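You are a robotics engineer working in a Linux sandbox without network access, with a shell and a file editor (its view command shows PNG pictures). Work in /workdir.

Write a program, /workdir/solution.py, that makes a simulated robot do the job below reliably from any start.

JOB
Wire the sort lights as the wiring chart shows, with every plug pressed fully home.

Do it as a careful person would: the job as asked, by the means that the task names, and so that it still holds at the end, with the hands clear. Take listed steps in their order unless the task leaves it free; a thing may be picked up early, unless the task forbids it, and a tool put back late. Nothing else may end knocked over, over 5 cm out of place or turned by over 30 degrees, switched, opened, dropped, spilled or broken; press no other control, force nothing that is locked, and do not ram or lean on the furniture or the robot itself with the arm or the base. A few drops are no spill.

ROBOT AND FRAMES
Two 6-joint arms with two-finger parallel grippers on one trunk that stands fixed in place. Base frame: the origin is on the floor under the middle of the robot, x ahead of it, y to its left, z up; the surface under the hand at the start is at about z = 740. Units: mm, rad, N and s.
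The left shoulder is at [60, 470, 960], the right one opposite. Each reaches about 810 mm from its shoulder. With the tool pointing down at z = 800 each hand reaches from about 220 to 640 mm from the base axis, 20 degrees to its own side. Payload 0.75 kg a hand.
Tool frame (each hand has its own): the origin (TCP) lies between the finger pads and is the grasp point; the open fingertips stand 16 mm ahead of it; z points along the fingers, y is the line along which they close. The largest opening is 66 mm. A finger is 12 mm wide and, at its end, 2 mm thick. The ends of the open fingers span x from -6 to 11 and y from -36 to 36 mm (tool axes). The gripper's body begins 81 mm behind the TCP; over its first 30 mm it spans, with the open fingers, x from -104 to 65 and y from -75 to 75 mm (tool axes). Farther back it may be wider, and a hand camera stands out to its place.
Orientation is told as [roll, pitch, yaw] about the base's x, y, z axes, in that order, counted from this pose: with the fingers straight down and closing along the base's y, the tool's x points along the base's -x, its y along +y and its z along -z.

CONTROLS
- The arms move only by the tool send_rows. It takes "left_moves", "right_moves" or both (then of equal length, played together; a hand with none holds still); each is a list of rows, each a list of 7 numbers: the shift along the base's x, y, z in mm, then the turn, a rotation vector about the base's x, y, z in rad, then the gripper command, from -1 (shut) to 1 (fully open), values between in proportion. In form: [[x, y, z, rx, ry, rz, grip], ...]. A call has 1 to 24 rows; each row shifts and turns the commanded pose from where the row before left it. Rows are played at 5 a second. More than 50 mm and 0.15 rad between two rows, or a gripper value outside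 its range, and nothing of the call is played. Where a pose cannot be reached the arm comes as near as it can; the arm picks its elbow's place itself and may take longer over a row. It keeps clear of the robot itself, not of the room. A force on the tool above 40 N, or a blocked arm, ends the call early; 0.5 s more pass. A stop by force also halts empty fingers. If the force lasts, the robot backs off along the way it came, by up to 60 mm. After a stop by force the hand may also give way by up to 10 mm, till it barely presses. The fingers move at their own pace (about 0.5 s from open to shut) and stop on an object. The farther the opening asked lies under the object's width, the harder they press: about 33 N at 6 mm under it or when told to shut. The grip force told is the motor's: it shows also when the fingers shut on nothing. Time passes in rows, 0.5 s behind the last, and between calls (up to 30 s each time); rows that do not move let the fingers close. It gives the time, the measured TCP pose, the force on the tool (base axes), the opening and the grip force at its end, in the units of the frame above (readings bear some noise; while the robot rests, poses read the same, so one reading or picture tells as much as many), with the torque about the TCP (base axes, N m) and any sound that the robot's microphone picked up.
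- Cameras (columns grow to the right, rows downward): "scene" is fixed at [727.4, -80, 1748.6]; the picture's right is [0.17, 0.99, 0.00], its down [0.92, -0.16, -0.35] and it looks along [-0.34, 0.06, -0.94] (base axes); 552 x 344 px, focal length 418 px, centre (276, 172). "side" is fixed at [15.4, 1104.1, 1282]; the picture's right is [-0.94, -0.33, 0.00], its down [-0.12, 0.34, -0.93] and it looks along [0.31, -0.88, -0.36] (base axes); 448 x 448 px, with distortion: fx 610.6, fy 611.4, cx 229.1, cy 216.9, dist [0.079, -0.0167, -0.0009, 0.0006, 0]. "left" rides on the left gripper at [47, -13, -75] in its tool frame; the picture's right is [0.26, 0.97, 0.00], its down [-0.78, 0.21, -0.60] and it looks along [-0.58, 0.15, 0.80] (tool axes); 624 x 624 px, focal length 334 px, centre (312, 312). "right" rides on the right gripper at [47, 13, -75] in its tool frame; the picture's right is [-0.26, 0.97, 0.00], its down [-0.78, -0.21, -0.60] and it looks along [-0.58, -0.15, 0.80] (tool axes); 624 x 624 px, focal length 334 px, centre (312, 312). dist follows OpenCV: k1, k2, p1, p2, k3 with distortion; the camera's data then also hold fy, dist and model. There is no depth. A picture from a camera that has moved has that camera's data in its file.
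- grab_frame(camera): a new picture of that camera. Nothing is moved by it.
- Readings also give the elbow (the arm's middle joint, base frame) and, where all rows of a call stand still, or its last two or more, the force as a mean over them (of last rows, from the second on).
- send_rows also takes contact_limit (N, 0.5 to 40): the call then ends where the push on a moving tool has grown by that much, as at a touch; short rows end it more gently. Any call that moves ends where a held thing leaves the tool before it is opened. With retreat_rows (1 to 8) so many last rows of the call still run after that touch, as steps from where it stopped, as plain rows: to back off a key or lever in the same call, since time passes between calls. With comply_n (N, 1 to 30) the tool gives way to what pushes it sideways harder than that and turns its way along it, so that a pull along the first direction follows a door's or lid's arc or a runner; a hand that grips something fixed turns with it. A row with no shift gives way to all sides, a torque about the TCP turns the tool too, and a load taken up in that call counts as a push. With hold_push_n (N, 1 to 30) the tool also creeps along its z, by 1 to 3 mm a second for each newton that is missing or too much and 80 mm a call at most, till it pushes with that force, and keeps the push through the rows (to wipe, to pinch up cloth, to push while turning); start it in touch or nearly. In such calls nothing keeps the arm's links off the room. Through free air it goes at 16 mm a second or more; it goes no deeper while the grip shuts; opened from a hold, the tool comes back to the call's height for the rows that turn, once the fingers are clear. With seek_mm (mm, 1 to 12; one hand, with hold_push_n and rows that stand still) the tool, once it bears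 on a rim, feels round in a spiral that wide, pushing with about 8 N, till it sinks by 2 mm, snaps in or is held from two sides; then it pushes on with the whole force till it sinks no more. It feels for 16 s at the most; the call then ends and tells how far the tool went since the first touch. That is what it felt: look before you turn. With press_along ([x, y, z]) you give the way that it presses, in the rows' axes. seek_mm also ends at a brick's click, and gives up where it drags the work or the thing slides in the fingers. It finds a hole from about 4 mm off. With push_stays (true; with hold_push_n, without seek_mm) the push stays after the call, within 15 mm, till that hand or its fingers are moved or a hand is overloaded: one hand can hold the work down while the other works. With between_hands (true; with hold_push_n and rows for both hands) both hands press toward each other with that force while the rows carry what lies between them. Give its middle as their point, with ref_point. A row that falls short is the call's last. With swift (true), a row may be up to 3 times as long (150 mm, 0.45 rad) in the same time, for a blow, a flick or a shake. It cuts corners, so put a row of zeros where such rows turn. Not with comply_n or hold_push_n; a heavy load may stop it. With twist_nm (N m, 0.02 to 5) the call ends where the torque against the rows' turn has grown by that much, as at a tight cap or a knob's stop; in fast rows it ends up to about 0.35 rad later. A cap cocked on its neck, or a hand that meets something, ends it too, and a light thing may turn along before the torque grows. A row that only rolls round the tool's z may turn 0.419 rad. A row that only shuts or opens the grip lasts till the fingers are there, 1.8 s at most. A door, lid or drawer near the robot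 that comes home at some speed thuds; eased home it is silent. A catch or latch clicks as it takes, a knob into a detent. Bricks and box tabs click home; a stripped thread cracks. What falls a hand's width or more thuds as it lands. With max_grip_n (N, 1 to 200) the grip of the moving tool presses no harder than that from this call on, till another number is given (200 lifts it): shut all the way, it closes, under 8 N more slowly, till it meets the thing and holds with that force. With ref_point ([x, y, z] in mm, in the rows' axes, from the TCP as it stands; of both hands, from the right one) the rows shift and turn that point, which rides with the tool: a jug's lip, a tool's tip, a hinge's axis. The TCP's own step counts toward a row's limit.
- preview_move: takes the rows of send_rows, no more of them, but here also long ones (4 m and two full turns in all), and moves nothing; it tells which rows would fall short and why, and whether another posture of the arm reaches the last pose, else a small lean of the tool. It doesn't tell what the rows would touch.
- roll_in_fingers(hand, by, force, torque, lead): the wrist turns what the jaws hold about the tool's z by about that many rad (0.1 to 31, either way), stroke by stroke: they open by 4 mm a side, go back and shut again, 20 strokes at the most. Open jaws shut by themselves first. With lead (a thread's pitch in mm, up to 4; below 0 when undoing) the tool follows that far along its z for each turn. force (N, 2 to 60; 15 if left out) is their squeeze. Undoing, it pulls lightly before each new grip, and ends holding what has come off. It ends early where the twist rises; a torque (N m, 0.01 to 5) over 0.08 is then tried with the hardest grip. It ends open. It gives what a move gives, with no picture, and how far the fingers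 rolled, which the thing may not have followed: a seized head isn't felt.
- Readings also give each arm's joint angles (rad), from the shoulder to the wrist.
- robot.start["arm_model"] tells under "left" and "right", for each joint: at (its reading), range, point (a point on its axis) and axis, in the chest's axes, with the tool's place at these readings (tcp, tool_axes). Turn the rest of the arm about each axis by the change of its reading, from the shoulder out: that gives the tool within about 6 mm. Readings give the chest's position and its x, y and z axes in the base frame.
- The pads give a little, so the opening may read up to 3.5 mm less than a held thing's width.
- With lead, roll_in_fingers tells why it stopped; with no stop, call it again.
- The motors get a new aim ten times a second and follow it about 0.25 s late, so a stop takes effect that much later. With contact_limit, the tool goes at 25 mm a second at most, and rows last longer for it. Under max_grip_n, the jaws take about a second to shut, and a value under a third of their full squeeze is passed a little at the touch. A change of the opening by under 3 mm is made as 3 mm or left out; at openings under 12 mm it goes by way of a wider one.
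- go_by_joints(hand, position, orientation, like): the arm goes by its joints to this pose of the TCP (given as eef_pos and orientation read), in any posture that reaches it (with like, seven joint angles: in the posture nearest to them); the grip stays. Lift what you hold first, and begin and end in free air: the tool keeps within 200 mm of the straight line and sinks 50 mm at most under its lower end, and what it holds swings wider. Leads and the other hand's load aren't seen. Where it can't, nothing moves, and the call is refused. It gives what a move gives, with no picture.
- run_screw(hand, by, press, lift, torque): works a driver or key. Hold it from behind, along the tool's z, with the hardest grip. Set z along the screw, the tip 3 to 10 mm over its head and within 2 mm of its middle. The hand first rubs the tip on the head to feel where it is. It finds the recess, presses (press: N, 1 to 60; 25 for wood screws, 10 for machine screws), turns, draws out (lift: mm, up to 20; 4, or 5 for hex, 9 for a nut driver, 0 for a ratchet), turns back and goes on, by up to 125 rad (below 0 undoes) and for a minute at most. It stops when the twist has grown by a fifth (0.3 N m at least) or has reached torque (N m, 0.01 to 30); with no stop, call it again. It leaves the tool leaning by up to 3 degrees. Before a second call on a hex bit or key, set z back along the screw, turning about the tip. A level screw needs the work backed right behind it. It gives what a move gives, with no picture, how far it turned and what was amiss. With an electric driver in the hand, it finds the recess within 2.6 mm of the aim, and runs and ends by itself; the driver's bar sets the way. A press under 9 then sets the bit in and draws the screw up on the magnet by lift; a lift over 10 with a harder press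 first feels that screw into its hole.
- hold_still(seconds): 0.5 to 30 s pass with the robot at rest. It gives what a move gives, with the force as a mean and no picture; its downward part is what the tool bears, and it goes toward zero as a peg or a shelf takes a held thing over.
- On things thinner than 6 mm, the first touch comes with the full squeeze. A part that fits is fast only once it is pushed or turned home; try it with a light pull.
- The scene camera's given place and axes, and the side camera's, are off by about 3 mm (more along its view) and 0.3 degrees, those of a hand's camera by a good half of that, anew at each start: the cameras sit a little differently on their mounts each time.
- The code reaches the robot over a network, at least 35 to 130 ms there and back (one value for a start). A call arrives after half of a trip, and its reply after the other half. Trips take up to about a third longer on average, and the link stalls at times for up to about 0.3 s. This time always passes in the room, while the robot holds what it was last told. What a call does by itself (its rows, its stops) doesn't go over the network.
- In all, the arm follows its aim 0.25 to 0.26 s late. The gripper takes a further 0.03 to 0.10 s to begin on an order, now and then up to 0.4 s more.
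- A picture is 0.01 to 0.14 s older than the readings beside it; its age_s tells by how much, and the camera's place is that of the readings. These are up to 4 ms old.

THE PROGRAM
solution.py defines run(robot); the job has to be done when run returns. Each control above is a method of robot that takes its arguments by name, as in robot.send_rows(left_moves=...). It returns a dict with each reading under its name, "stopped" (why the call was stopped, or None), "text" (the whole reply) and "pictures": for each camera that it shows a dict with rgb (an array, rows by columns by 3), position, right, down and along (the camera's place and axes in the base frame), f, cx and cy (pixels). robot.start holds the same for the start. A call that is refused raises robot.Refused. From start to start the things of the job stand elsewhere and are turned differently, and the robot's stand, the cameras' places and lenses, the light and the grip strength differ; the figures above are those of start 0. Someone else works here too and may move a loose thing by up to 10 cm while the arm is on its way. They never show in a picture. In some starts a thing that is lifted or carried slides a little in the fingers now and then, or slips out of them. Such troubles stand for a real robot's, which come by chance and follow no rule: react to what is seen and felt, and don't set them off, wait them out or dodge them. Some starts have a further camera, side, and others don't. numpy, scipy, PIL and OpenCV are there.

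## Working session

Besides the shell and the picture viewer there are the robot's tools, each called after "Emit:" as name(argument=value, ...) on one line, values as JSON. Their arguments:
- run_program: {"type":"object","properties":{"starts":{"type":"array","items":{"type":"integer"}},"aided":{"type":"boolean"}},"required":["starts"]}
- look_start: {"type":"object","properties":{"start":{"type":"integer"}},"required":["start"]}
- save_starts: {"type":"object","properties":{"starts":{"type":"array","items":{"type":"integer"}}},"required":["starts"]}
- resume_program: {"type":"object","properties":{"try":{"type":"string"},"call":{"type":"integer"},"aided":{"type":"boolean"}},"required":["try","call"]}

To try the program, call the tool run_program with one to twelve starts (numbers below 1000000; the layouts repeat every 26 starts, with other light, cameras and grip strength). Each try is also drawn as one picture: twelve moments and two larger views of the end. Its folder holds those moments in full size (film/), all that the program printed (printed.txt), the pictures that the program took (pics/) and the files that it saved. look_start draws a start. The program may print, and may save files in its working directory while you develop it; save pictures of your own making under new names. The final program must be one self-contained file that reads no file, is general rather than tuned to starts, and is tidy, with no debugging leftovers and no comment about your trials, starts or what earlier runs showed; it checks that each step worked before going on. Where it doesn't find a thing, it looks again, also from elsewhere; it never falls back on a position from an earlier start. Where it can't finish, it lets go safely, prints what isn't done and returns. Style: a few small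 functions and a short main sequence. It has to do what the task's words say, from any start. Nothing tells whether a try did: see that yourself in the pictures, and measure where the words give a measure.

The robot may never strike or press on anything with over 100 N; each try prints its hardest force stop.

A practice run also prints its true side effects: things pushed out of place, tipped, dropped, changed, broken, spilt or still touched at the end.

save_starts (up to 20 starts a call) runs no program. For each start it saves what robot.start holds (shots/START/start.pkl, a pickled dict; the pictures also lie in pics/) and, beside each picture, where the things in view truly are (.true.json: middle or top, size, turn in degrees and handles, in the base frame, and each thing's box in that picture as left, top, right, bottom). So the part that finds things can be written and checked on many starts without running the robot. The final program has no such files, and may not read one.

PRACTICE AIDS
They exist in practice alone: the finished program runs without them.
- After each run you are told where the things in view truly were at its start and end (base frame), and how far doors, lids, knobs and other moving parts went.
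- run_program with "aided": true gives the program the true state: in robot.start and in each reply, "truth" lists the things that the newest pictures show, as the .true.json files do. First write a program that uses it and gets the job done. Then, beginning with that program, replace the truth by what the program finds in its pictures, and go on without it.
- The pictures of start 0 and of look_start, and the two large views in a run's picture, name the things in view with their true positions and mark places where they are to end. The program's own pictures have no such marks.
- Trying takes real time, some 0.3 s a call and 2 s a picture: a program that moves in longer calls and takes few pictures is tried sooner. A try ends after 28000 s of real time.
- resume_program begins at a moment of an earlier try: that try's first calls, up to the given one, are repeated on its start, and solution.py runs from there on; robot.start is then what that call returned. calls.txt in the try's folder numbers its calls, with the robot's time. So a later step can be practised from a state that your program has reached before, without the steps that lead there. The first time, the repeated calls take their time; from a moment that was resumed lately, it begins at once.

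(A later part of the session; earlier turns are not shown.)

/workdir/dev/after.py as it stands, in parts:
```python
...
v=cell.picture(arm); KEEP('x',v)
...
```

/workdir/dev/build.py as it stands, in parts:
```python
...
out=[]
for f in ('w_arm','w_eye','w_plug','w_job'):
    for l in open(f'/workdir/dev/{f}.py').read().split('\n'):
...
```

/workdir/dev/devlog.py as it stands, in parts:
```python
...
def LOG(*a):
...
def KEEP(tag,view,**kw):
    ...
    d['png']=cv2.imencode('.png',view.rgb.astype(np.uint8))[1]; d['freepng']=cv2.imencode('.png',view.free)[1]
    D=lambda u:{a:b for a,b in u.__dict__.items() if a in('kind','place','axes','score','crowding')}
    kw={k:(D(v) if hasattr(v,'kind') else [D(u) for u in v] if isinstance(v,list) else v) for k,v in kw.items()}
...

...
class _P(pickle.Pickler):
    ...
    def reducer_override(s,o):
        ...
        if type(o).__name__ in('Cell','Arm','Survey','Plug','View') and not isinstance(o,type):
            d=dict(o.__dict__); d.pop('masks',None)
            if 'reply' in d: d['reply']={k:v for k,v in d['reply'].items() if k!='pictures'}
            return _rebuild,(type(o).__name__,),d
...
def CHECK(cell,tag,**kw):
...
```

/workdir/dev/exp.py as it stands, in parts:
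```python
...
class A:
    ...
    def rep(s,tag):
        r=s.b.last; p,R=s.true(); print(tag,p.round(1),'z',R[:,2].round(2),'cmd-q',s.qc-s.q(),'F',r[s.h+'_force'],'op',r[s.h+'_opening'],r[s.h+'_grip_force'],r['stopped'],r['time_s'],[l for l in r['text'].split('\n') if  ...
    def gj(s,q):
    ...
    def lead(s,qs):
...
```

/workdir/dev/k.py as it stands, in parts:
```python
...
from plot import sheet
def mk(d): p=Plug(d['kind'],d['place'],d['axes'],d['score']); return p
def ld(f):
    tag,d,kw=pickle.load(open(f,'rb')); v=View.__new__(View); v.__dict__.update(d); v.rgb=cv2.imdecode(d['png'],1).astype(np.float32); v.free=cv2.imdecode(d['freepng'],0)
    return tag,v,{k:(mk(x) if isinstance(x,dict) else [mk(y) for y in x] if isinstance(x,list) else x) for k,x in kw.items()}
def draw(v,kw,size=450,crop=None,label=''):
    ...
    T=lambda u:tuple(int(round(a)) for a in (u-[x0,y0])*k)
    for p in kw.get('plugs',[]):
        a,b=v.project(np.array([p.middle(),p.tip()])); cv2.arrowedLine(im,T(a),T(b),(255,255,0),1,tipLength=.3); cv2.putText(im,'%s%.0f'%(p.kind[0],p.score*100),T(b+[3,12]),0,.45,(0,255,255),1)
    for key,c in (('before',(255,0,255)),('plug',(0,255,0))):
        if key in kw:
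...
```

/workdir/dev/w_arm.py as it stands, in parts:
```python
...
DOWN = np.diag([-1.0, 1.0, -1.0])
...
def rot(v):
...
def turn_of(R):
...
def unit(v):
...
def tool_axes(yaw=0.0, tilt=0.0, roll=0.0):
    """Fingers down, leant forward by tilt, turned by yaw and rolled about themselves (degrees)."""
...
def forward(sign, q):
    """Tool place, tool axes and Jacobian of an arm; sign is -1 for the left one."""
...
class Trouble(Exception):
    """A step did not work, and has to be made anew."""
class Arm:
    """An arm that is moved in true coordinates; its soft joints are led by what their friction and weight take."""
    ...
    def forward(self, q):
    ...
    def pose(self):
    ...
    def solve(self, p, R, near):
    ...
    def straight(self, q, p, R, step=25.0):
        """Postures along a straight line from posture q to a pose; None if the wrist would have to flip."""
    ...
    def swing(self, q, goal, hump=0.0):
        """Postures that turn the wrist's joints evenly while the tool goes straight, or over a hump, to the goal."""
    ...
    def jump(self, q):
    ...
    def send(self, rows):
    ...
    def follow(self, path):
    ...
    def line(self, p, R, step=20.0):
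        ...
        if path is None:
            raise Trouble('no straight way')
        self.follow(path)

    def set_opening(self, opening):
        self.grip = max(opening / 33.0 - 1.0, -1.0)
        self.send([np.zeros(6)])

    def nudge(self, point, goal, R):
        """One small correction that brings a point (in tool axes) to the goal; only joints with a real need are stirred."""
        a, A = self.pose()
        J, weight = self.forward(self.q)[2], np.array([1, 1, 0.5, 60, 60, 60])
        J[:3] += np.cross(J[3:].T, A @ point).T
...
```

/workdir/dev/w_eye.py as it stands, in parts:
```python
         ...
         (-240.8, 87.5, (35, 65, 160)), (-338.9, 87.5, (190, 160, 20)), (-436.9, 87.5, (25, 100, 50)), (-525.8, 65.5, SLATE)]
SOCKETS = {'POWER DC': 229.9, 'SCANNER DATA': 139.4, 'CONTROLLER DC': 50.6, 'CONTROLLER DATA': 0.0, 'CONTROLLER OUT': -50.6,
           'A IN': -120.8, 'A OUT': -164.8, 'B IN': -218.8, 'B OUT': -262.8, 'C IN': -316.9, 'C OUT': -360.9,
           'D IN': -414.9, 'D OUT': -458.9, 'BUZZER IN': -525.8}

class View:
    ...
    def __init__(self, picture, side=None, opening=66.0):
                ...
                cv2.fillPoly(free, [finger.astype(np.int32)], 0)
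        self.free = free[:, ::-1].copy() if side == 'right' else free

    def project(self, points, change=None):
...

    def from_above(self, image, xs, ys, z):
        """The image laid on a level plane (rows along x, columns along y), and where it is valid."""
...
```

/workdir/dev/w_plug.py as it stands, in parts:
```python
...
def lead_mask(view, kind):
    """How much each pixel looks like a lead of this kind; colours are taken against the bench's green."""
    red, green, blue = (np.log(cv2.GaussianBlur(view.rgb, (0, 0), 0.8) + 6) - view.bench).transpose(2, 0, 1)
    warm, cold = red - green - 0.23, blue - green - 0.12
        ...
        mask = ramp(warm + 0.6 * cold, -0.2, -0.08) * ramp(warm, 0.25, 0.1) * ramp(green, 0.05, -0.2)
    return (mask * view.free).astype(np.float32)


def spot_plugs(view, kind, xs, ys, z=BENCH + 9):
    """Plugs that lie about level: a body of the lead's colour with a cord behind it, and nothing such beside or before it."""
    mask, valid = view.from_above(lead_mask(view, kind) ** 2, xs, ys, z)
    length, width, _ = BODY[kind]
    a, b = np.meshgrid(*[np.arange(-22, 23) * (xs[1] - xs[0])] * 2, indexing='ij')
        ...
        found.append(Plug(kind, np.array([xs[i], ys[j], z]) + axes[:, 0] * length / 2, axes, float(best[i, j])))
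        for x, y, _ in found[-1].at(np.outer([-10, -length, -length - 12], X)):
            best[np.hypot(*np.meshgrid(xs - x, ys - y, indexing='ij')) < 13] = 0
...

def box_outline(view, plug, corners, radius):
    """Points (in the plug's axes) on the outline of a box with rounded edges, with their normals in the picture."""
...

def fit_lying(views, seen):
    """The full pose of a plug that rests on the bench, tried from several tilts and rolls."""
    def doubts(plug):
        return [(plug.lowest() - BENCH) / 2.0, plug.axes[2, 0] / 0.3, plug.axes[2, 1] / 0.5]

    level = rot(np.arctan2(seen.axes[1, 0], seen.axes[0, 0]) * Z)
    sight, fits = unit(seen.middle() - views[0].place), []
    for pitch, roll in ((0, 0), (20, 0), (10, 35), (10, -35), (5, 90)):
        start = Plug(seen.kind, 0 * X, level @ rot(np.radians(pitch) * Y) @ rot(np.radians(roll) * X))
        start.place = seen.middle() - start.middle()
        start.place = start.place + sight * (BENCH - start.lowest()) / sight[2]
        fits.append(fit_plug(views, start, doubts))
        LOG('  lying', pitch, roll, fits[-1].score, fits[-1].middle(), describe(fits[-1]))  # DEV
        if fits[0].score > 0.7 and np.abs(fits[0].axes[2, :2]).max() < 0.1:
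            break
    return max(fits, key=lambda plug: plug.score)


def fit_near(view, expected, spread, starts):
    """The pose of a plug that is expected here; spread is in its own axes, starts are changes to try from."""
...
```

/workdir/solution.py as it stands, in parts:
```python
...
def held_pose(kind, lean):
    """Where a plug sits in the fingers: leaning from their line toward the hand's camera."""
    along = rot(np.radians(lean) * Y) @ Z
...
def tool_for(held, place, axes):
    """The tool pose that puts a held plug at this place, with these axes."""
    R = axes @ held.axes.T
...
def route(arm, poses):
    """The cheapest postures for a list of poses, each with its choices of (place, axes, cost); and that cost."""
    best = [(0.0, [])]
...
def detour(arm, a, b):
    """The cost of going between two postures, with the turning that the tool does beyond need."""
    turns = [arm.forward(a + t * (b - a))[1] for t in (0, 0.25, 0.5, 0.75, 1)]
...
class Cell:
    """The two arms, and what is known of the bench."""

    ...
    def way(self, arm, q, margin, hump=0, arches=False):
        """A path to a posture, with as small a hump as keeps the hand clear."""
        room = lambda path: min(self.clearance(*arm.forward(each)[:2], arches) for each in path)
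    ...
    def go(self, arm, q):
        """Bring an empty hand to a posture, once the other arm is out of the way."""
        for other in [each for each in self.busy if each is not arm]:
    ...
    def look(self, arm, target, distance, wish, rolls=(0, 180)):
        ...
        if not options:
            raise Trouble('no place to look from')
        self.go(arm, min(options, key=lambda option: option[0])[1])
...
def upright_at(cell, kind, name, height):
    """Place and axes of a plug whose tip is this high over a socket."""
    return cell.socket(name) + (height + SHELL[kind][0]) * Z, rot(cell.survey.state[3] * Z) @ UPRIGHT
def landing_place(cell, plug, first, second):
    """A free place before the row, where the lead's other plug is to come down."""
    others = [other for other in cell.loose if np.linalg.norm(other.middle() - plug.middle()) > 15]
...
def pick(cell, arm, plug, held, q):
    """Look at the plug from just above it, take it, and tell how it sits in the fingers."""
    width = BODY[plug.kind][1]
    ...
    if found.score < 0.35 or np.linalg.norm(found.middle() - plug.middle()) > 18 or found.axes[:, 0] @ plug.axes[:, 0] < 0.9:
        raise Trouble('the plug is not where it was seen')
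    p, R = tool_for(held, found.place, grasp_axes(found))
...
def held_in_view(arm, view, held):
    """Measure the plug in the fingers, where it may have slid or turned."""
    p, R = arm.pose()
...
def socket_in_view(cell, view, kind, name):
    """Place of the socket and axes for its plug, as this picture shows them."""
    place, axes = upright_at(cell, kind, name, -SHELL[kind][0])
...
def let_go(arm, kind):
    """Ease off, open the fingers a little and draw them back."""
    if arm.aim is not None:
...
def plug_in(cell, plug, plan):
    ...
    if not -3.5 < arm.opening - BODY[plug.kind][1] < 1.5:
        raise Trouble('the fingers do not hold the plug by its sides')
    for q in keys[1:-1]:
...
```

View /workdir/dev/a.png

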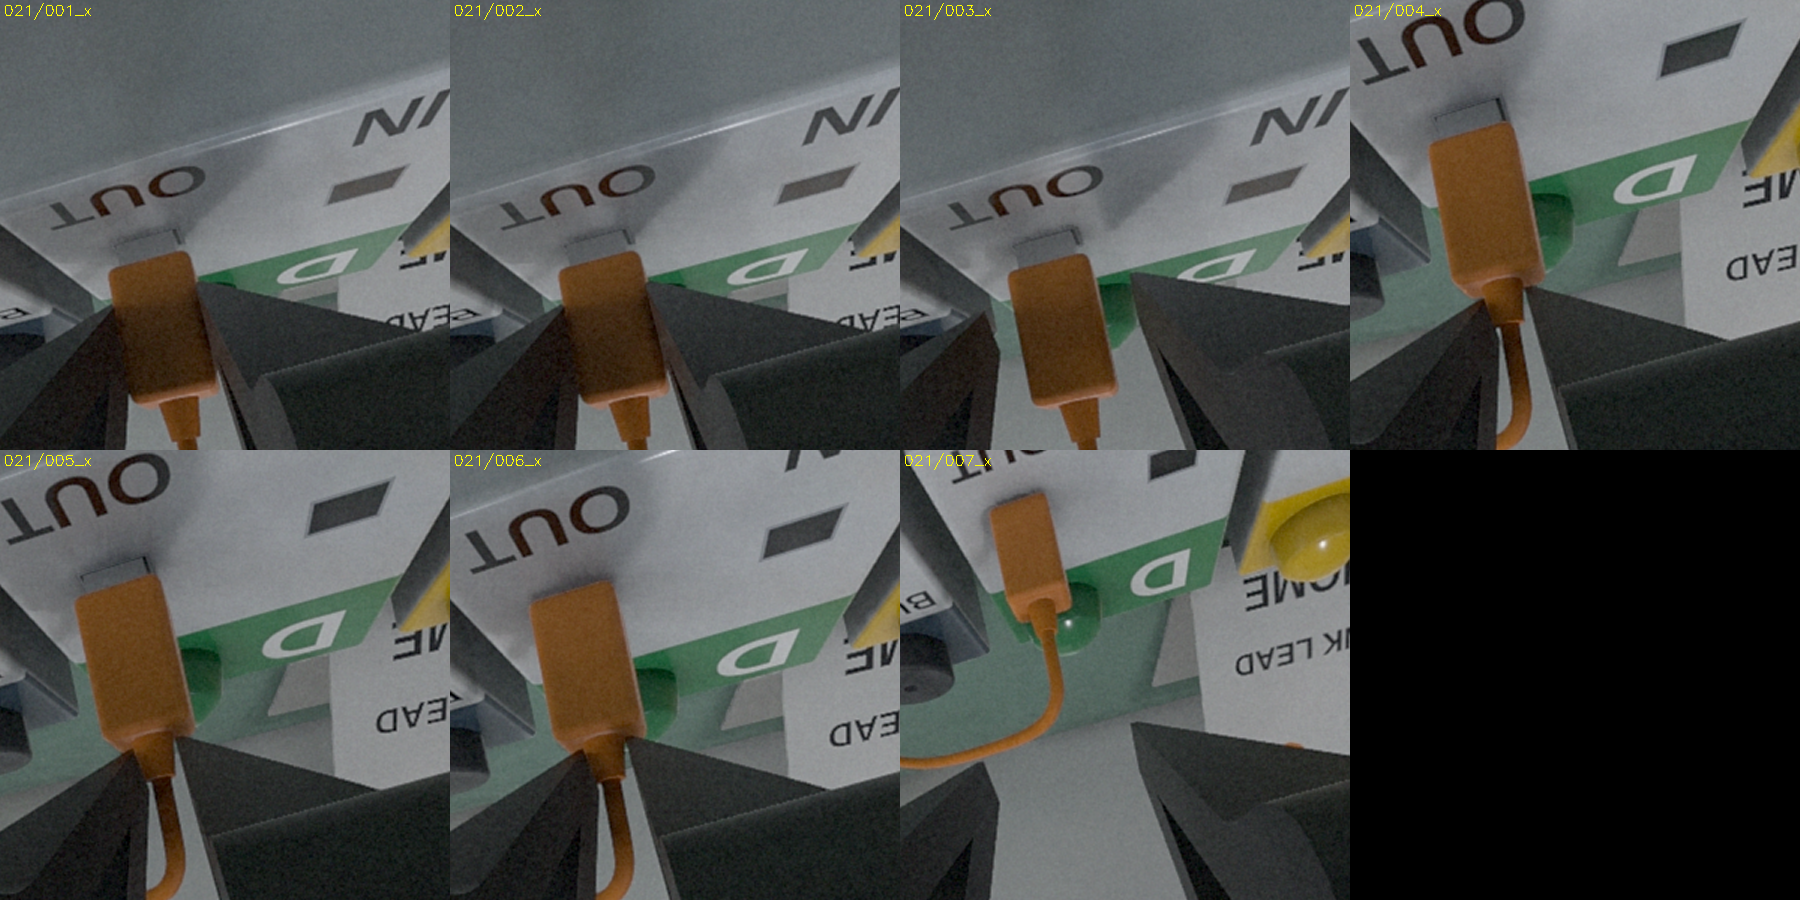

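```bash
cd /workdir && cp -r dev dev_v1 2>/dev/null; python3 - <<'E'
import re
s=open('dev/w_arm.py').read()
s=s.replace("""            raise Trouble('no straight way')
        self.follow(path)
""","""            raise Trouble('no straight way')
        if self.aim is None:
            self.jump(path[-1])
        else:
            self.follow(path)

    def back_off(self, back, up):
        \"\"\"Draw the hand back along its fingers and upward, whatever it was last told.\"\"\"
        self.aim = None
        self.send([np.r_[up * Z - back * self.pose()[1][:, 2], 0 * Z] / 3] * 3)
""")
open('dev/w_arm.py','w').write(s)

s=open('dev/w_eye.py').read()
s=s.replace("""    def from_above(self, image, xs, ys, z):""","""    def shows(self, points):
        \"\"\"Which of these points are in plain sight, from not too far aside.\"\"\"
        sights = points - self.place
        return (self.sample(self.free, self.project(points)) > 0) & (-sights[..., 2] > np.hypot(sights[..., 0], sights[..., 1]))

    def on_plane(self, pixels, z):
        rays = np.c_[(pixels - self.centre) / self.f, np.ones(len(pixels))] @ self.axes.T
        return self.place + rays * (z - self.place[2]) / np.minimum(rays[:, 2:], -0.01)

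    def from_above(self, image, xs, ys, z):""")
s=s.replace("""        self.free = free[:, ::-1].copy() if side == 'right' else free
""","""        self.free, self.masks = free[:, ::-1].copy() if side == 'right' else free, {}
""")
open('dev/w_eye.py','w').write(s)

s=open('dev/w_plug.py').read()
s=s.replace('''    red, green, blue = (np.log(cv2.GaussianBlur(view.rgb''','''    if kind in view.masks:
        return view.masks[kind]
    red, green, blue = (np.log(cv2.GaussianBlur(view.rgb''')
s=s.replace('''    return (mask * view.free).astype(np.float32)
''','''    return view.masks.setdefault(kind, (mask * view.free).astype(np.float32))
''')
s=s.replace('''def box_outline(''','''def trace_cord(view, plug):
    """Pixels along the cord that leaves a plug, as far as it can be followed; it goes straight on at crossings."""
    mask, length = cv2.GaussianBlur(lead_mask(view, plug.kind), (0, 0), 1.0), BODY[plug.kind][0]
    back, at = view.project(plug.at(np.outer([-length + 2, -length - 3], X)))
    step, heading, path = np.linalg.norm(at - back), np.arctan2(*(at - back)[::-1]), [at]
    for _ in range(70):
        turns = np.linspace(-0.7, 0.7, 21)
        ways = step * np.c_[np.cos(heading + turns), np.sin(heading + turns)]
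        support = view.sample(mask, path[-1] + ways[:, None] * np.arange(0.5, 2.6, 0.5)[:, None]).mean(1)
        best = np.argmax(support - 0.4 * turns ** 2)
        if support[best] < 0.2:
            break
        heading += turns[best]
        path.append(path[-1] + ways[best])
    return np.array(path)


def box_outline(''')
a=s.index('def fit_lying'); b=s.index('def fit_near')
s=s[:a]+'''def fit_lying(views, seen):
    """The full pose of a plug that rests on the bench or on a unit, level or with its tip down."""
    def doubts(plug):
        return [(plug.lowest() - seen.ground) / 2.0, plug.axes[2, 0] / 0.3, plug.axes[2, 1] / 0.2]

    level = rot(np.arctan2(seen.axes[1, 0], seen.axes[0, 0]) * Z)
    sight, fits = unit(seen.middle() - views[0].place), []
    for pitch in (0.0, 0.35):
        start = Plug(seen.kind, 0 * X, level @ rot(pitch * Y))
        start.place = seen.middle() - start.middle()
        start.place = start.place + sight * (seen.ground - start.lowest()) / sight[2]
        fits.append(fit_plug(views, start, doubts))
        LOG('  lying', pitch, fits[-1].score, fits[-1].middle(), describe(fits[-1]))  # DEV
    best = max(fits, key=lambda plug: plug.score)
    best.view, best.ground = views[-1], seen.ground
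    return best


'''+s[b:]
s=s.replace("def spot_plugs(view, kind, xs, ys, z=BENCH + 9):","def spot_plugs(view, kind, xs, ys, ground):")
s=s.replace("""    mask, valid = view.from_above(lead_mask(view, kind) ** 2, xs, ys, z)
""","""    z = ground + 9
    mask, valid = view.from_above(lead_mask(view, kind) ** 2, xs, ys, z)
""")
s=s.replace("""        for x, y, _ in found[-1].at(""","""        found[-1].view, found[-1].ground = view, ground
        for x, y, _ in found[-1].at(""")
open('dev/w_plug.py','w').write(s)
s=open('dev/devlog.py').read()
s=s.replace("d=dict(o.__dict__); d.pop('masks',None)","d=dict(o.__dict__)\n            if 'masks' in d: d['masks']={}")
s=s.replace("('kind','place','axes','score','crowding')","('kind','place','axes','score','crowding','ground')")
open('dev/devlog.py','w').write(s)
s=open('dev/k.py').read()
s=s.replace("v.free=cv2.imdecode(d['freepng'],0)","v.free=cv2.imdecode(d['freepng'],0); v.masks={}")
s=s.replace("p=Plug(d['kind'],d['place'],d['axes'],d['score']); return p","p=Plug(d['kind'],d['place'],d['axes'],d['score']); p.ground=d.get('ground',740.); return p")
s=s.replace("    for key,c in ((","    for p in kw.get('plugs',[]):\n        for u in trace_cord(v,p): cv2.circle(im,T(u),1,(255,0,0),-1)\n    for key,c in ((")
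open('dev/k.py','w').write(s)
E
cat > dev/w_cell.py <<'E'
from w_plug import *
import copy
import itertools

HAND_POINTS = np.array([(x, y, z) for z, xs, ys in ((-10, (-10, 10), (-22, 22)), (-35, (-16, 16), (-32, 32)), (-60, (-22, 22), (-42, 0, 42)),
                                                    (-81, (-32, 32), (-75, -38, 0, 38, 75)), (-111, (-32, 32), (-75, 0, 75)),
                                                    (-72, (65,), (-25, 25)), (-100, (65,), (-25, 25)),
                                                    (-81, (-104, -80, -55), (-22, 0, 22)), (-120, (-104, -70), (-22, 22)),
                                                    (-170, (-40, 40), (-40, 40))) for x in xs for y in ys], float)


def roomy(q):
    """Whether a posture leaves every joint some way to go."""
    return q[2] < 2.85 and max(abs(q[3]), abs(q[5])) < 2.8


def strain(q):
    """How poor a posture is: nearly stretched, nearly folded, or with the wrist nearly straight or wound up."""
    return 3 * ramp(q[2], 0.9, 0.5) + 3 * ramp(q[2], 2.55, 2.85) + 3 * ramp(abs(q[4]), 0.45, 0.15) + 2 * ramp(max(abs(q[3]), abs(q[5])), 2.3, 2.8)


def detour(arm, a, b):
    """The cost of going between two postures, with the turning that the tool does beyond need."""
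    turns = [arm.forward(a + t * (b - a))[1] for t in (0, 0.25, 0.5, 0.75, 1)]
    angle = lambda A, B: np.arccos(np.clip((np.sum(A * B) - 1) / 2, -1, 1))
    return 0.2 * np.abs(b - a)[3:].sum() + 1.5 * (sum(map(angle, turns, turns[1:])) - angle(turns[0], turns[-1]))


def route(arm, poses, start=None):
    """The cheapest postures for a list of poses, each with its choices of (place, axes, cost); and that cost."""
    best = [(0.0, [] if start is None else [start])]
    for choices in poses:
        options = [(q, cost + 0.5 * strain(q)) for p, R, cost in choices for q in arm.postures(p, R) if roomy(q)]
        if not options:
            return np.inf, []
        best = [min(((total + cost + (detour(arm, path[-1], q) if path else 0), path + [q]) for total, path in best), key=lambda way: way[0]) for q, cost in options]
    return min(best, key=lambda way: way[0])


def patch(middle, deep, wide):
    """A grid of points round a place."""
    return np.array([middle + a * deep * X + b * wide * Y for a in np.linspace(-1, 1, 7) for b in np.linspace(-1, 1, 7)])


class Cell:
    """The two arms, and what is known of the bench."""

    def __init__(self, robot):
        self.robot = robot
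        self.arms = [Arm(robot, 'left'), Arm(robot, 'right')]
        self.survey = Survey(*locate_row(robot.start['pictures']))
        self.busy, self.seated, self.loose, self.untouched, self.tried = list(self.arms), [], [], [], []
        for arm in self.arms:
            p, R = arm.pose()
            arm.eye = View(robot.start['pictures'][arm.side], arm.side)
            arm.eye.place, arm.eye.axes, arm.eye.bench = (arm.eye.place - p) @ R, R.T @ arm.eye.axes, bench_colour(arm.eye)

    def socket(self, name):
        return self.survey.point(SOCKETS[name] * Y)

    def bench(self, before, y):
        """The place on the bench that lies so far before the line of sockets."""
        return np.array([self.survey.state[0] - before, y, BENCH])

    def picture(self, arm):
        view = View(self.robot.grab_frame(camera=arm.side)['pictures'][arm.side], arm.side, arm.opening)
        view.bench, view.change = arm.eye.bench, self.survey.update(view, arm.sign, arm.q)
        for each in self.arms:
            each.offsets, each.shift = np.split(self.survey.errors(each.sign)[:9], [6])
        return view

    def clearance(self, p, R, arches=False):
        """How far the hand, its fingertips aside, stays from bench, units, chart, and seated plugs or the arches of their cords."""
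        boxes = [((-900, -900, -200), (900, 900, BENCH - TOP)), ((FRONT, -560, -50), (BACK, 266, 0)),
                 ((BAND, -560, -50), (BACK, 266, 26)), ((115, -600, -50), (400, 400, 300))]
        reach = np.array([45, 20, 130]) if arches else np.array([7, 9, 45])
        boxes += [(SOCKETS[name] * Y - reach, SOCKETS[name] * Y + reach) for name in self.seated]
        low, high = np.transpose(boxes, (1, 0, 2))
        points = (p + HAND_POINTS @ R.T - self.survey.state[:3])[:, None]
        outside = np.maximum(low - points, points - high)
        return (np.linalg.norm(np.maximum(outside, 0), axis=2) + np.minimum(outside.max(2), 0)).min()

    def way(self, arm, q, margin, hump=0, arches=False):
        """A path to a posture, with as small a hump as keeps the hand clear."""
        room = lambda path: min(self.clearance(*arm.forward(each)[:2], arches) for each in path)
        margin = min(margin, room([arm.q, q]) - 3)
        paths = [arm.swing(arm.q, q, hump + more) for more in (0, 40, 90, 160)]
        return next((path for path in paths if room(path) > margin), max(paths, key=room))

    def move(self, arm, q):
        room = [self.clearance(*arm.forward(arm.q + t * (q - arm.q))[:2], True) for t in np.linspace(0, 1, 16)]
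        if min(room) > min(30, room[0] - 3, room[-1] - 3):
            arm.jump(q)
        else:
            arm.travel(self.way(arm, q, 30, arches=True))

    def park(self, arm):
        place = np.array([360.0, -440.0 * arm.sign, 1010.0])
        options = [q for roll in (0, 180) for q in arm.postures(place, tool_axes(25 * arm.sign, 10, roll))]
        self.move(arm, min(options, key=lambda q: np.abs(q - arm.q).sum()))
        self.busy = [each for each in self.busy if each is not arm]

    def go(self, arm, q):
        """Bring an empty hand to a posture, once the other arm is out of the way."""
        for other in [each for each in self.busy if each is not arm]:
            self.park(other)
        self.busy = [arm]
        self.move(arm, q)

    def viewpoints(self, arm, points, distance, wish):
        """Postures from which the hand's camera sees these points, with their costs."""
        eye = copy.copy(arm.eye)
        for yaw, tilt, roll, low in itertools.product(range(-90, 91, 30), (-15, 5, 25, 45), (0, 180), (-0.12, -0.3)):
            R = tool_axes(yaw, tilt, roll)
            sight = R @ unit(np.array([low, -0.06 * arm.sign, 1]))
            eye.place, eye.axes = points.mean(0) - distance * sight, R @ arm.eye.axes
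            p = eye.place - R @ arm.eye.place
            postures = [q for q in arm.postures(p, R) if roomy(q)]
            if postures and self.clearance(p, R) > 25:
                cost = 14 * (1 - eye.shows(points).mean()) + 4 * np.linalg.norm(sight - unit(wish)) + 5 * ramp(self.clearance(p, R, True), 40, 0)
                yield from ((cost + 0.7 * strain(q) + np.abs(q - arm.q).sum() / 4 + 1.5 * (arm not in self.busy), arm, q) for q in postures)

    def look(self, points, distance, wish=-Z, arms=None):
        """A picture of these points, taken about along the wished direction with the fingers open."""
        options = [option for arm in arms or self.arms for option in self.viewpoints(arm, points, distance, wish)]
        if not options:
            raise Trouble('no place to look from')
        _, arm, q = min(options, key=lambda option: option[0])
        self.go(arm, q)
        if arm.opening < 60:
            arm.set_opening(66)
        return self.picture(arm)

    def look_for_plugs(self, points, distance, wish=-Z, arms=None):
        """The loose plugs on a patch of the bench; they replace what was remembered there."""
        view, row = self.look(points, distance, wish, arms), self.survey.state[0]
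        xs, ys = np.arange(row - 330, row - 10, 1.5), points[:, 1].mean() + np.arange(-240, 240, 1.5)
        in_sight = lambda plug: view.shows(plug.middle() + CORNERS * [14, 14, 0]).all() and abs(plug.middle()[1] - ys.mean()) < 220
        found = [plug for kind in BODY for plug in spot_plugs(view, kind, xs, ys, BENCH) if in_sight(plug) and 35 < row - plug.middle()[0] < 300]
        self.loose = [old for old in self.loose if not in_sight(old) and not any(same_place(old, new, 15) for new in found)] + found
        KEEP('look', view, plugs=found)  # DEV
        LOG('look', points.mean(0), view.shows(points).mean(), *[(p.kind[0], *p.middle()[:2].round().astype(int).tolist(), round(describe(p)[0]), round(p.score, 2)) for p in found])  # DEV
        return found

    def sweep(self):
        """Look over the whole bench before the row."""
        for y in np.linspace(220, -460, 5) + self.survey.state[1]:
            self.look_for_plugs(patch(self.bench(135, y), 85, 115), 310, arms=[self.arms[int(y < 0)]])


def same_place(a, b, within):
    return np.linalg.norm((a.middle() - b.middle())[:2]) < within
E
cat > dev/w_job.py <<'E'
from w_cell import *

CHART = [('link', 'D OUT', 'BUZZER IN'), ('link', 'C OUT', 'D IN'), ('link', 'B OUT', 'C IN'), ('link', 'A OUT', 'B IN'),
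         ('scanner', 'SCANNER DATA', 'CONTROLLER DATA'), ('link', 'CONTROLLER OUT', 'A IN'), ('power', 'POWER DC', 'CONTROLLER DC')]
TURNS = {'link': (0, 180), 'scanner': (0, 180), 'power': (0, -30, 30, -60, 60)}
GRIP_BACK, GRIP_AHEAD = 20.0, 8.5
FINGER_CORNER = np.array([10.0, 0.0, 16.0])
HOVER = 24.0
UPRIGHT = np.c_[-Z, -Y, -X]
PROBES = (((0, 0), (-2, 0), (2, 0)), ((-1, 1.6), (1, -1.6), (-4, 0), (4, 0)), ((-1, -1.6), (1, 1.6), (0, 0), (-6, 0), (6, 0)))


def measured(cell, seen):
    """The full pose of a spotted plug, from a closer look if need be; None if it is no plug."""
    plug = fit_lying([seen.view], seen)
    if plug.score < 0.6 or np.linalg.norm(plug.middle() - plug.view.place) > 330:
        again = cell.look_for_plugs(patch(seen.middle(), 40, 40), 210)
        plug = max((fit_lying([each.view], each) for each in again if each.kind == seen.kind and same_place(each, seen, 20)), key=lambda plug: plug.score, default=None)
    if plug is None or plug.score < 0.45:
        cell.loose = [each for each in cell.loose if not same_place(each, seen, 8)]
        return None
    return plug


def cord_end(cell, plug):
    """Where a plug's cord is seen to lead: 1 onto the units, -1 to another loose plug, 0 out of sight."""
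    path = trace_cord(plug.view, plug)
    for other in cell.loose:
        if other.kind == plug.kind and not same_place(other, plug, 15):
            near = np.linalg.norm(plug.view.on_plane(path, BENCH + 7) - other.middle(), axis=1) < 8
            if near.any() and near.argmax() > 25 and near.argmax() > len(path) - 9:
                return -1
    return int(plug.view.on_plane(path, TOP)[:, 0].max() > cell.survey.state[0] + FRONT + 4)


def find_lead(cell, kind):
    """The plugs of the rightmost loose lead of this kind."""
    for attempt in range(6):
        known = sorted((plug for plug in cell.loose if plug.kind == kind), key=lambda plug: plug.middle()[1])
        if not known or attempt == 3:
            cell.sweep()
            continue
        found = cell.look_for_plugs(patch(known[0].middle() + 25 * Y - 30 * X, 70, 70), 230)
        found = sorted((plug for plug in found if plug.kind == kind), key=lambda plug: plug.middle()[1])
        if found and found[0].middle()[1] > min(plug.middle()[1] for plug in cell.loose if plug.kind == kind) + 20:
            continue
        plugs = [measured(cell, plug) for plug in found if plug.middle()[1] < found[0].middle()[1] + 75]
        if any(plugs):
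            return [plug for plug in plugs if plug]
    raise Trouble(f'no {kind} lead is found')


def find_free_end(cell, kind, name, y):
    """The loose plug of the lead that sits in this socket; it is expected about this far to the left."""
    def merit(plug):
        if kind != 'link':
            return 2 + plug.score
        return 2 * cord_end(cell, plug) - plug.axes[0, 0] - 1.5 * any(same_place(plug, old, 8) for old in cell.untouched)

    for before, aside, least in ((125, 0, 1.5), (100, 110, 1.5), (100, -110, 1.5), (70, 0, 0.5), (200, 0, 0.5), (100, 130, 0), (100, -130, 0), (125, 0, -0.9)):
        found = cell.look_for_plugs(patch(cell.bench(before, y + aside), 90, 100), 270, np.array([0.2, 0, -1]))
        found = [plug for plug in found if plug.kind == kind and np.linalg.norm(plug.middle() - cell.socket(name)) < 320]
        LOG('  merits', *[(round(merit(plug), 1), cord_end(cell, plug)) for plug in found])  # DEV
        for seen in sorted((plug for plug in found if merit(plug) > least), key=merit, reverse=True):
            plug = measured(cell, seen)
            if plug:
                return [plug]
    raise Trouble(f'the other end of the lead in {name} is not found')


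def held_pose(kind, lean):
    """Where a plug sits in the fingers: leaning from their line toward the hand's camera."""
    along = rot(np.radians(lean) * Y) @ Z
    return Plug(kind, GRIP_AHEAD * Z + GRIP_BACK * along, np.c_[along, -Y, np.cross(along, -Y)])


def tool_for(held, place, axes):
    """The tool pose that puts a held plug at this place, with these axes."""
    R = axes @ held.axes.T
    return place - R @ held.place, R


def grasp_pose(plug, held):
    """The tool pose in which the fingers close level on a lying plug."""
    level = unit(np.cross(Z, plug.axes[:, 0]))
    return tool_for(held, plug.place, np.c_[plug.axes[:, 0], level, np.cross(plug.axes[:, 0], level)])


def upright_at(cell, kind, name, height, turn=0):
    """Place and axes of a plug whose tip is this high over a socket."""
    return cell.socket(name) + (height + SHELL[kind][0]) * Z, rot((cell.survey.state[3] + np.radians(turn)) * Z) @ UPRIGHT


def free_room(cell, places):
    """How far these places are from the other loose plugs and from the cords behind them."""
    clutter = np.array([other.at(-back * X) for other in cell.untouched for back in range(0, 181, 30)] + [9999 * X])
    return min(np.linalg.norm((clutter - place)[:, :2], axis=1).min() for place in places)


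def landing_place(cell, first, second):
    """A free place before the row, where the lead's other plug is to come down."""
    a, b = cell.socket(first)[1], cell.socket(second)[1]

    def merit(y):
        room = free_room(cell, [cell.bench(before, y) for before in (200, 160, 120)])
        return min(room, 75) - 0.25 * abs(y - a - np.clip(b - a, -100, 100) / 2) - 0.6 * max(0, 40 - y * np.sign(b))

    return cell.bench(215, max(a + np.arange(-110, 111, 10), key=merit))


def lifting(held, grasp, whole):
    """The poses that raise a plug from the bench, or its whole lead."""
    p, R = grasp
    poses, along = [[(p + 60 * Z - 10 * R[:, 2] * (X + Y), R, 0)]], R @ held.axes[:, 0]
    if whole:
        poses.append([(np.r_[(p - back * along)[:2], 1000], rot(angle * unit(np.cross(along, Z) + 1e-6)) @ R, abs(back - 40) / 40 + abs(angle - 0.25))
                      for back in (0, 40, 90) for angle in (-0.3, 0.25, 0.6)])
    return poses


def trailing(arm, landing, end):
    """The poses that let a hanging plug down at the landing place, and trail its cord toward the end pose."""
    p, R = end
    return [[(place - 50 * pitch * X, rot(yaw * Z) @ rot(pitch * Y) @ R, (pitch + abs(yaw)) / share) for pitch in (0, 0.35, 0.7) for yaw in (0, 0.5 * arm.sign)]
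            for place, share in ((landing + 290 * Z - 20 * X, 1), (landing + 240 * Z - 20 * X, 1), ((landing + p) / 2 * (X + Y) + 940 * Z, 0.5))]


def entries(cell, arm, held, names):
    """The sockets and turns with which this hand can push its plug home, and their costs."""
    for name, turn in itertools.product(names, TURNS[held.kind]):
        home = tool_for(held, *upright_at(cell, held.kind, name, -SHELL[held.kind][0], turn))
        strains = [strain(q) for q in arm.postures(*home) if roomy(q)]
        if strains and cell.clearance(*home) > 2:
            yield 1.5 * min(strains) + 2 * (1 - unit(home[1][:2, 2])[0]), name, turn


def plan_carry(cell, arm, held, grasp, names, start=None):
    """Cost, postures, socket, turn and landing place of the best way from a grasp to above a socket; or None."""
    for cost, name, turn in sorted(entries(cell, arm, held, names)):
        hover = tool_for(held, *upright_at(cell, held.kind, name, HOVER, turn))
        landing = landing_place(cell, name, *set(names) - {name}) if len(names) == 2 else None
        poses = lifting(held, grasp, len(names) == 2) + (trailing(arm, landing, hover) if len(names) == 2 else []) + [[(*hover, 0)]]
        more, keys = route(arm, poses, start) if start is not None else route(arm, [[(*grasp, 0)]] + poses)
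        if keys:
            return cost + more, keys, name, turn, landing


def crowding(plug):
    """How much of other leads lies where the fingers have to go."""
    clutter = np.maximum.reduce([lead_mask(plug.view, kind) for kind in BODY])
    beside = [(a - GRIP_BACK, k * (BODY[plug.kind][1] / 2 + b), -4) for a in range(-9, 10, 3) for b in (6, 8, 10, 12) for k in (1, -1)]
    return float(plug.view.sample(clutter, plug.view.project(plug.at(np.array(beside)))).mean())


def grasps(cell, plugs, leans):
    """Every way to take one of these plugs, with its cost; ways that have failed cost more."""
    for plug in plugs:
        crowd = 12 * crowding(plug)
        for arm, lean in itertools.product(cell.arms, leans):
            held = held_pose(plug.kind, lean)
            p, R = grasp_pose(plug, held)
            room, postures = cell.clearance(p, R), [q for q in arm.postures(p, R) if roomy(q) and arm.straight(q, p - 32 * R[:, 2] + 6 * Z, R)]
            if room > 3 and postures:
                failed = sum(2 + 2 * (side == arm.side and abs(lean - other) < 7) for place, side, other in cell.tried if same_place(place, plug, 12))
                yield crowd + failed + ((lean - 56) / 10) ** 2 + 3 * ramp(room, 15, 3) + min(map(strain, postures)), plug, arm, lean, min(postures, key=strain)


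def plan_grasp(cell, plugs, names):
    """The plug, arm, lean and posture that lead best to one of the sockets; or None."""
    options = []
    for cost, plug, arm, lean, _ in grasps(cell, plugs, range(44, 73, 4)):
        options += [(cost + more, plug, arm, lean) for more, _, _ in sorted(entries(cell, arm, held_pose(plug.kind, lean), names))[:1]]
    for _, plug, arm, lean in sorted(options, key=lambda option: option[0]):
        held = held_pose(plug.kind, lean)
        plan = plan_carry(cell, arm, held, grasp_pose(plug, held), names)
        if plan:
            return plug, arm, lean, plan[1][0]


def pick(cell, plug, arm, lean, q):
    """Look at the plug from just above it, take it, and tell how it sits in the fingers."""
    (_, width, thickness), (p, R, _) = BODY[plug.kind], arm.forward(q)
    cell.tried.append((plug, arm.side, lean))
    near = arm.solve(p - 32 * R[:, 2] + 6 * Z, R, q)
    high = arm.solve(p - 50 * R[:, 2] + 45 * Z, R, q)
    cell.go(arm, near if high is None or np.abs(high - near).max() > 1 else high)
    arm.grip = (width + 18) / 33 - 1
    arm.travel(arm.swing(arm.q, near))
    if abs(arm.opening - width - 18) > 4:
        arm.set_opening(width + 18)
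    view = cell.picture(arm)
    found = fit_lying([plug.view, view], plug)
    KEEP('near', view, plug=found, before=plug)  # DEV
    LOG('near', found.score, found.middle(), describe(found), 'was', plug.middle(), describe(plug))  # DEV
    if found.score < 0.45 or not same_place(found, plug, 12) or found.axes[:, 0] @ plug.axes[:, 0] < 0.9:
        raise Trouble('the plug is not where it was seen')
    p, R = grasp_pose(found, held_pose(plug.kind, lean))
    floor = plug.ground - 16 * R[2, 2] + 6 * abs(R[2, 0])
    p[2] = max(p[2], floor)
    arm.line(p - 12 * R[:, 2], R, 8)
    arm.settle(0 * Z, p - 9 * R[:, 2], R, 1.3, 3)
    arm.line(p - (1.5 if p[2] < floor + 1.5 else 0) * Z, R, 4)
    p, R = arm.pose()
    arm.set_opening(0)
    taken = found.carried(-R.T @ p, R.T)
    along = unit(taken.axes[:, 0] * [1, 0, 1])
    LOG('picked', arm.opening, arm.reply[arm.side + '_grip_force'], taken.place, np.degrees(np.arctan2(along[0], along[2])))  # DEV
    if not thickness - 3.5 < arm.opening < width + 1:
        raise Trouble('the fingers do not hold the plug')
    wide = np.cross(along, -Y) if arm.opening < (width + thickness) / 2 - 1.3 and width > thickness else -Y
    return Plug(plug.kind, taken.place * [1, 0, 1], np.c_[along, wide, np.cross(along, wide)])


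def held_in_view(arm, view, held):
    """Measure the plug in the fingers, where it may have slid or turned."""
    p, R = arm.pose()
    expected = held.carried(p, R)
    order = [0, 1, 2, 3, 4, 5] if abs(held.axes[1, 1]) > 0.7 else [0, 2, 1, 3, 5, 4]
    found = fit_near(view, expected, np.array([3, 1.5, 1.5, 0.02, 0.04, 0.02])[order], [np.zeros(6)])
    if found.score < 0.38:
        starts = [np.array([ahead, 0, 0, 0, pitch, 0])[order] for ahead in (-7, 0, 7) for pitch in (-0.35, 0, 0.35)]
        found = max(found, fit_near(view, expected, np.array([8, 1.5, 5, 0.03, 0.4, 0.03])[order], starts), key=lambda plug: plug.score)
    KEEP('held', view, plug=found, before=expected)  # DEV
    LOG('held', found.score, (found.place - expected.place) @ expected.axes, np.degrees(turn_of(expected.axes.T @ found.axes)))  # DEV
    return found.carried(-R.T @ p, R.T)


def socket_in_view(cell, view, kind, name, turn=0):
    """Place of the socket and axes for its plug, as this picture shows them."""
    place, axes = upright_at(cell, kind, name, -SHELL[kind][0], turn)
    if view.change is None:
        return place, axes
    seen_from, back = view.place + view.change[:3], rot(-view.change[3:])
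    LOG('socket', name, view.place + back @ (place - seen_from) - place, np.degrees(view.change[3:]))  # DEV
    return view.place + back @ (place - seen_from), back @ axes


def snapped(arm):
    return any(line.startswith('heard') and ('snap' in line or 'click' in line) for line in arm.reply['text'].split('\n'))


def probe(arm, held, socket, goal, R):
    """Set the tip down at the goal and press; tells whether the plug has gone in, and whether it has snapped home."""
    tip, length = held.tip(), SHELL[held.kind][0]
    arm.line(goal + 10 * Z - R @ tip, R, 6)
    arm.line(goal + 4 * Z - R @ tip, R, 3)
    arm.settle(tip, goal + 2 * Z, R, 0.7)
    arm.nudge(tip, goal - 2 * Z, R)
    for force, least in ((6, -3), (11, 0.14 * length), (14, 0.25 * length), (17, 0.4 * length), (20, 0.4 * length)):
        arm.push(tip, force)
        p, A = arm.pose()
        LOG('  probe', goal - socket, force, p + A @ tip - socket, np.degrees(turn_of(A @ R.T)), arm.reply[arm.side + '_force'], snapped(arm))  # DEV
        if snapped(arm):
            return True, True
        if socket[2] - (p + A @ tip)[2] < least:
            KEEP('miss', CELL[0].picture(arm))  # DEV
            arm.push(tip, 0)
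            return False, False
    return True, False


def insert(cell, arm, held, name, turn):
    """From above the socket: line the plug up and feel it into the hole. Tells whether it has snapped home."""
    CHECK(cell, 'hover', arm=arm, held=held, name=name, turn=turn)  # DEV
    CELL[:] = [cell]  # DEV
    for offsets in PROBES:
        view = cell.picture(arm)
        held = held_in_view(arm, view, held)
        socket, axes = socket_in_view(cell, view, held.kind, name, turn)
        home, R = tool_for(held, socket, axes)
        if held.score < 0.2 or cell.clearance(home, R) < 0:
            raise Trouble('the plug sits badly in the fingers')
        ahead = unit(R[:, 2] * (X + Y))
        for forth, aside in offsets:
            entered, at_home = probe(arm, held, socket, socket + forth * ahead + aside * np.cross(Z, ahead), R)
            if entered:
                return at_home
        arm.line(home + (HOVER + SHELL[held.kind][0]) * Z, R, 8)
    raise Trouble(f'the plug does not find the socket {name}')


def let_go(arm, kind):
    """Ease off, open the fingers a little and draw them back."""
    if arm.aim is not None:
        arm.push(0 * Z, 0)
    arm.set_opening(BODY[kind][1] + 13)
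    arm.back_off(50, 14)


def standing(cell, view, kind, name):
    """The plug that stands in a socket and how high it is above home; None if there is none."""
    socket, axes = socket_in_view(cell, view, kind, name)
    plug = fit_near(view, Plug(kind, socket + 2 * Z, axes), np.array([6, 0.8, 0.6, 0.05, 0.05, 0.03]), [(rise, 0, 0, 0, 0, 0) for rise in (2, -2, -6)])
    filled = view.sample(lead_mask(view, kind), view.project(plug.middle() + CORNERS * [4, 3, 9])).mean()
    KEEP('stand', view, plug=plug)  # DEV
    LOG('standing', name, plug.score, filled, plug.place - socket, np.degrees(turn_of(axes.T @ plug.axes)))  # DEV
    return (plug, plug.place[2] - socket[2]) if filled > 0.5 else (None, np.inf)


def press_back(arm, plug, R):
    """Push on the back of a standing plug, with a fingertip on either side of its cord. Tells whether it has snapped home."""
    back = plug.at(-BODY[plug.kind][0] * X)
    arm.line(back + 7 * Z - R @ (FINGER_CORNER + 25 * Z), R, 12)
    arm.line(back + 7 * Z - R @ FINGER_CORNER, R, 8)
    arm.settle(FINGER_CORNER, back + 3 * Z, R, 0.9)
    arm.set_opening(8)
    arm.nudge(FINGER_CORNER, back - Z, R)
    for force in (6, 12, 17, 21, 24, 27, 29, 31):
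        arm.push(FINGER_CORNER, force)
        LOG('  back', force, arm.pose()[0] + arm.pose()[1] @ FINGER_CORNER - back, arm.reply[arm.side + '_force'], arm.opening, snapped(arm))  # DEV
        if snapped(arm):
            return True
    return False


def press_home(cell, arm, kind, name):
    """With the open hand just before a socket: press its plug till it is heard or seen to be home."""
    for attempt in range(4):
        plug, gap = standing(cell, cell.picture(arm), kind, name)
        if plug is None:
            raise Trouble(f'the plug has not stayed in {name}')
        if gap < 1.0 and attempt or attempt == 3:
            return gap < 1.0
        CHECK(cell, 'back', arm=arm, plug=plug, kind=kind, name=name)  # DEV
        try:
            at_home = press_back(arm, plug, arm.pose()[1])
        except Trouble as trouble:
            LOG('TROUBLE in press', trouble)  # DEV
            at_home = snapped(arm)
        let_go(arm, kind)
        if at_home:
            return True


def resting_poses(cell, arm, held, names, anchor):
    """Places on the bench where a plug could lie, best first, each with the tool pose that puts it there."""
    middle, options = np.mean([cell.socket(name)[1] for name in names]), []
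    spots = [(110, heading) for heading in (0, -40, 40)] if anchor is None else [(150, heading) for heading in (180, 140, 220)]
    for (before, heading), y in itertools.product(spots, middle + np.arange(-240, 241, 30)):
        plug = Plug(held.kind, cell.bench(before, y) + 9 * Z, rot(np.radians(heading) * Z))
        if anchor is None or np.linalg.norm(plug.place - cell.socket(anchor)) < 200:
            cost = abs(y - middle) / 60 + abs(np.sin(np.radians(heading))) + 6 * ramp(free_room(cell, [plug.place, plug.at(-40 * X)]), 55, 15)
            for roll in (0,) if abs(held.axes[1, 1]) > 0.7 else (-35, 35, -145, 145):
                p, R = tool_for(held, plug.place + (3 + 10 * bool(roll)) * Z, plug.axes @ rot(np.radians(roll) * X))
                if cell.clearance(p, R) > 2 and any(map(roomy, arm.postures(p, R))):
                    options.append((cost + np.random.rand(), plug, (p, R)))
    return [option[1:] for option in sorted(options, key=lambda option: option[0])]


def lay_down(cell, arm, held, names, anchor):
    """Put the plug flat on the bench, if possible where an arm can take it and bring it to its socket."""
    def useful(plug):
        return any(any(map(roomy, other.postures(*grasp_pose(plug, grip)))) and any(entries(cell, other, grip, names))
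                   for other in cell.arms for grip in (held_pose(plug.kind, lean) for lean in (48, 56, 64)))

    for plug, (p, R) in sorted(resting_poses(cell, arm, held, names, anchor), key=lambda option: not useful(option[0])):
        poses = lifting(held, arm.pose(), anchor is None) + (trailing(arm, cell.bench(215, p[1]), (p, R)) if anchor is None else [])
        keys = route(arm, poses + [[(p + 45 * Z, R, 0)]], arm.q)[1]
        if keys:
            LOG('LAY DOWN', plug.middle(), describe(plug))  # DEV
            for q in keys[1:]:
                arm.travel(cell.way(arm, q, 15))
            arm.line(p, R, 10)
            arm.set_opening(BODY[held.kind][1] + 14)
            arm.back_off(40, 30)
            cell.loose.append(plug)
            return


def plug_in(cell, plugs, names, anchor):
    """Take one of these plugs and seat it in one of these sockets, or at least lay it where that can be done."""
    choice = plan_grasp(cell, plugs, names) or min(grasps(cell, plugs, range(44, 125, 8)), key=lambda option: option[0], default=[0])[1:]
    if not choice:
        raise Trouble('no hand can take the plug')
    plug, arm, lean, _ = choice
    LOG('PLAN', names, arm.side, lean, plug.middle(), describe(plug), plug.score, crowding(plug), choice[3])  # DEV
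    partners = [other for other in plugs if other is not plug and other.axes[:, 0] @ plug.axes[:, 0] > 0.95]
    cell.untouched = [other for other in cell.loose if not any(same_place(other, own, 15) for own in [plug, *partners[:1]])]
    held = pick(cell, *choice)
    cell.loose = list(cell.untouched)
    try:
        plan = plan_carry(cell, arm, held, arm.pose(), names, arm.q)
        if plan is None:
            raise Trouble('this hand cannot bring the plug to its socket as it holds it')
        _, keys, name, turn, landing = plan
        LOG('CARRY', name, turn, landing)  # DEV
        cell.landing = landing if landing is not None else arm.pose()[0]
        for q in keys[1:]:
            arm.travel(cell.way(arm, q, 15, 30 if anchor and q is keys[-1] else 0))
        at_home = insert(cell, arm, held, name, turn)
    except Trouble as trouble:
        LOG('TROUBLE holding', trouble, arm.opening)  # DEV
        if arm.opening > 9:
            lay_down(cell, arm, held, names, anchor)
        raise
    let_go(arm, plug.kind)
    if not at_home:
        press_home(cell, arm, plug.kind, name)
    else:  # DEV
        standing(cell, cell.picture(arm), plug.kind, name)  # DEV
    cell.seated.append(name)
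    LOG('SEATED', name, arm.reply['time_s'])  # DEV


def withdraw(cell):
    """Open the hand that was at work and lift it clear."""
    for arm in cell.busy:
        try:
            arm.set_opening(max(arm.opening, 32))
            if arm.pose()[0][2] < 900:
                arm.back_off(35, 40)
        except Trouble as trouble:
            print(trouble)


def connect(cell, kind, names):
    """Put the two plugs of one lead into these sockets."""
    for _ in range(9):
        waiting = [name for name in names if name not in cell.seated]
        anchor = next((name for name in names if name in cell.seated), None)
        if not waiting:
            return
        CHECK(cell, 'step')  # DEV
        try:
            plugs = find_free_end(cell, kind, anchor, cell.landing[1]) if anchor else find_lead(cell, kind)
            plug_in(cell, plugs, waiting, anchor)
        except Trouble as trouble:
            print(f'{" - ".join(names)}: {trouble}')
            LOG('TROUBLE', trouble)  # DEV
            withdraw(cell)
            if 'not found' in str(trouble):  # DEV
                return  # DEV


CELL = []  # DEV
def run(robot):
    cell = Cell(robot)
    cell.sweep()
    for kind, *names in CHART:
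        connect(cell, kind, names)
    for arm in cell.arms:
        cell.park(arm)
    print('missing', [name for name in SOCKETS if name not in cell.seated])
E
sed -i "s/('w_arm','w_eye','w_plug','w_job')/('w_arm','w_eye','w_plug','w_cell','w_job')/" dev/build.py; rm -f dev/after.py; python3 dev/build.py; cat dev/mont.py | head -20; ls shots | head -30
```

```text
1223 lines
import pickle, numpy as np, cv2, sys
def load(s): return pickle.load(open(f'/workdir/shots/{s}/start.pkl','rb'))
if __name__=='__main__':
    for k,(a,b) in enumerate([(0,9),(9,18),(18,26)]):
        ims=[]
        for s in range(a,b):
            d=load(s); im=d['pictures']['scene']['rgb'][:,:,::-1].copy()
            p=d['pictures']['scene']
            print(s, im.shape, p['position'], p['along'], p['f'], list(d['pictures']), d['left_eef_pos'], d['right_eef_pos'], d['pictures']['left']['f'], d['pictures']['left']['rgb'].shape, d['chest position'], d['arm_model']['left']['point'][1], [k for k in d['pictures']['left'] if k=='dist'])
            im=cv2.resize(im,(552,344))
            cv2.putText(im,str(s),(5,25),0,1,(0,255,255),2)
            ims.append(im)
        while len(ims)<9: ims.append(ims[0]*0)
        cv2.imwrite(f'/workdir/dev/m{k}.png',np.vstack([np.hstack(ims[i:i+3]) for i in (0,3,6)]))
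0
1
10
11
12
13
14
15
16
17
18
19
2
20
21
22
23
24
25
3
4
5
6
7
8
9
```

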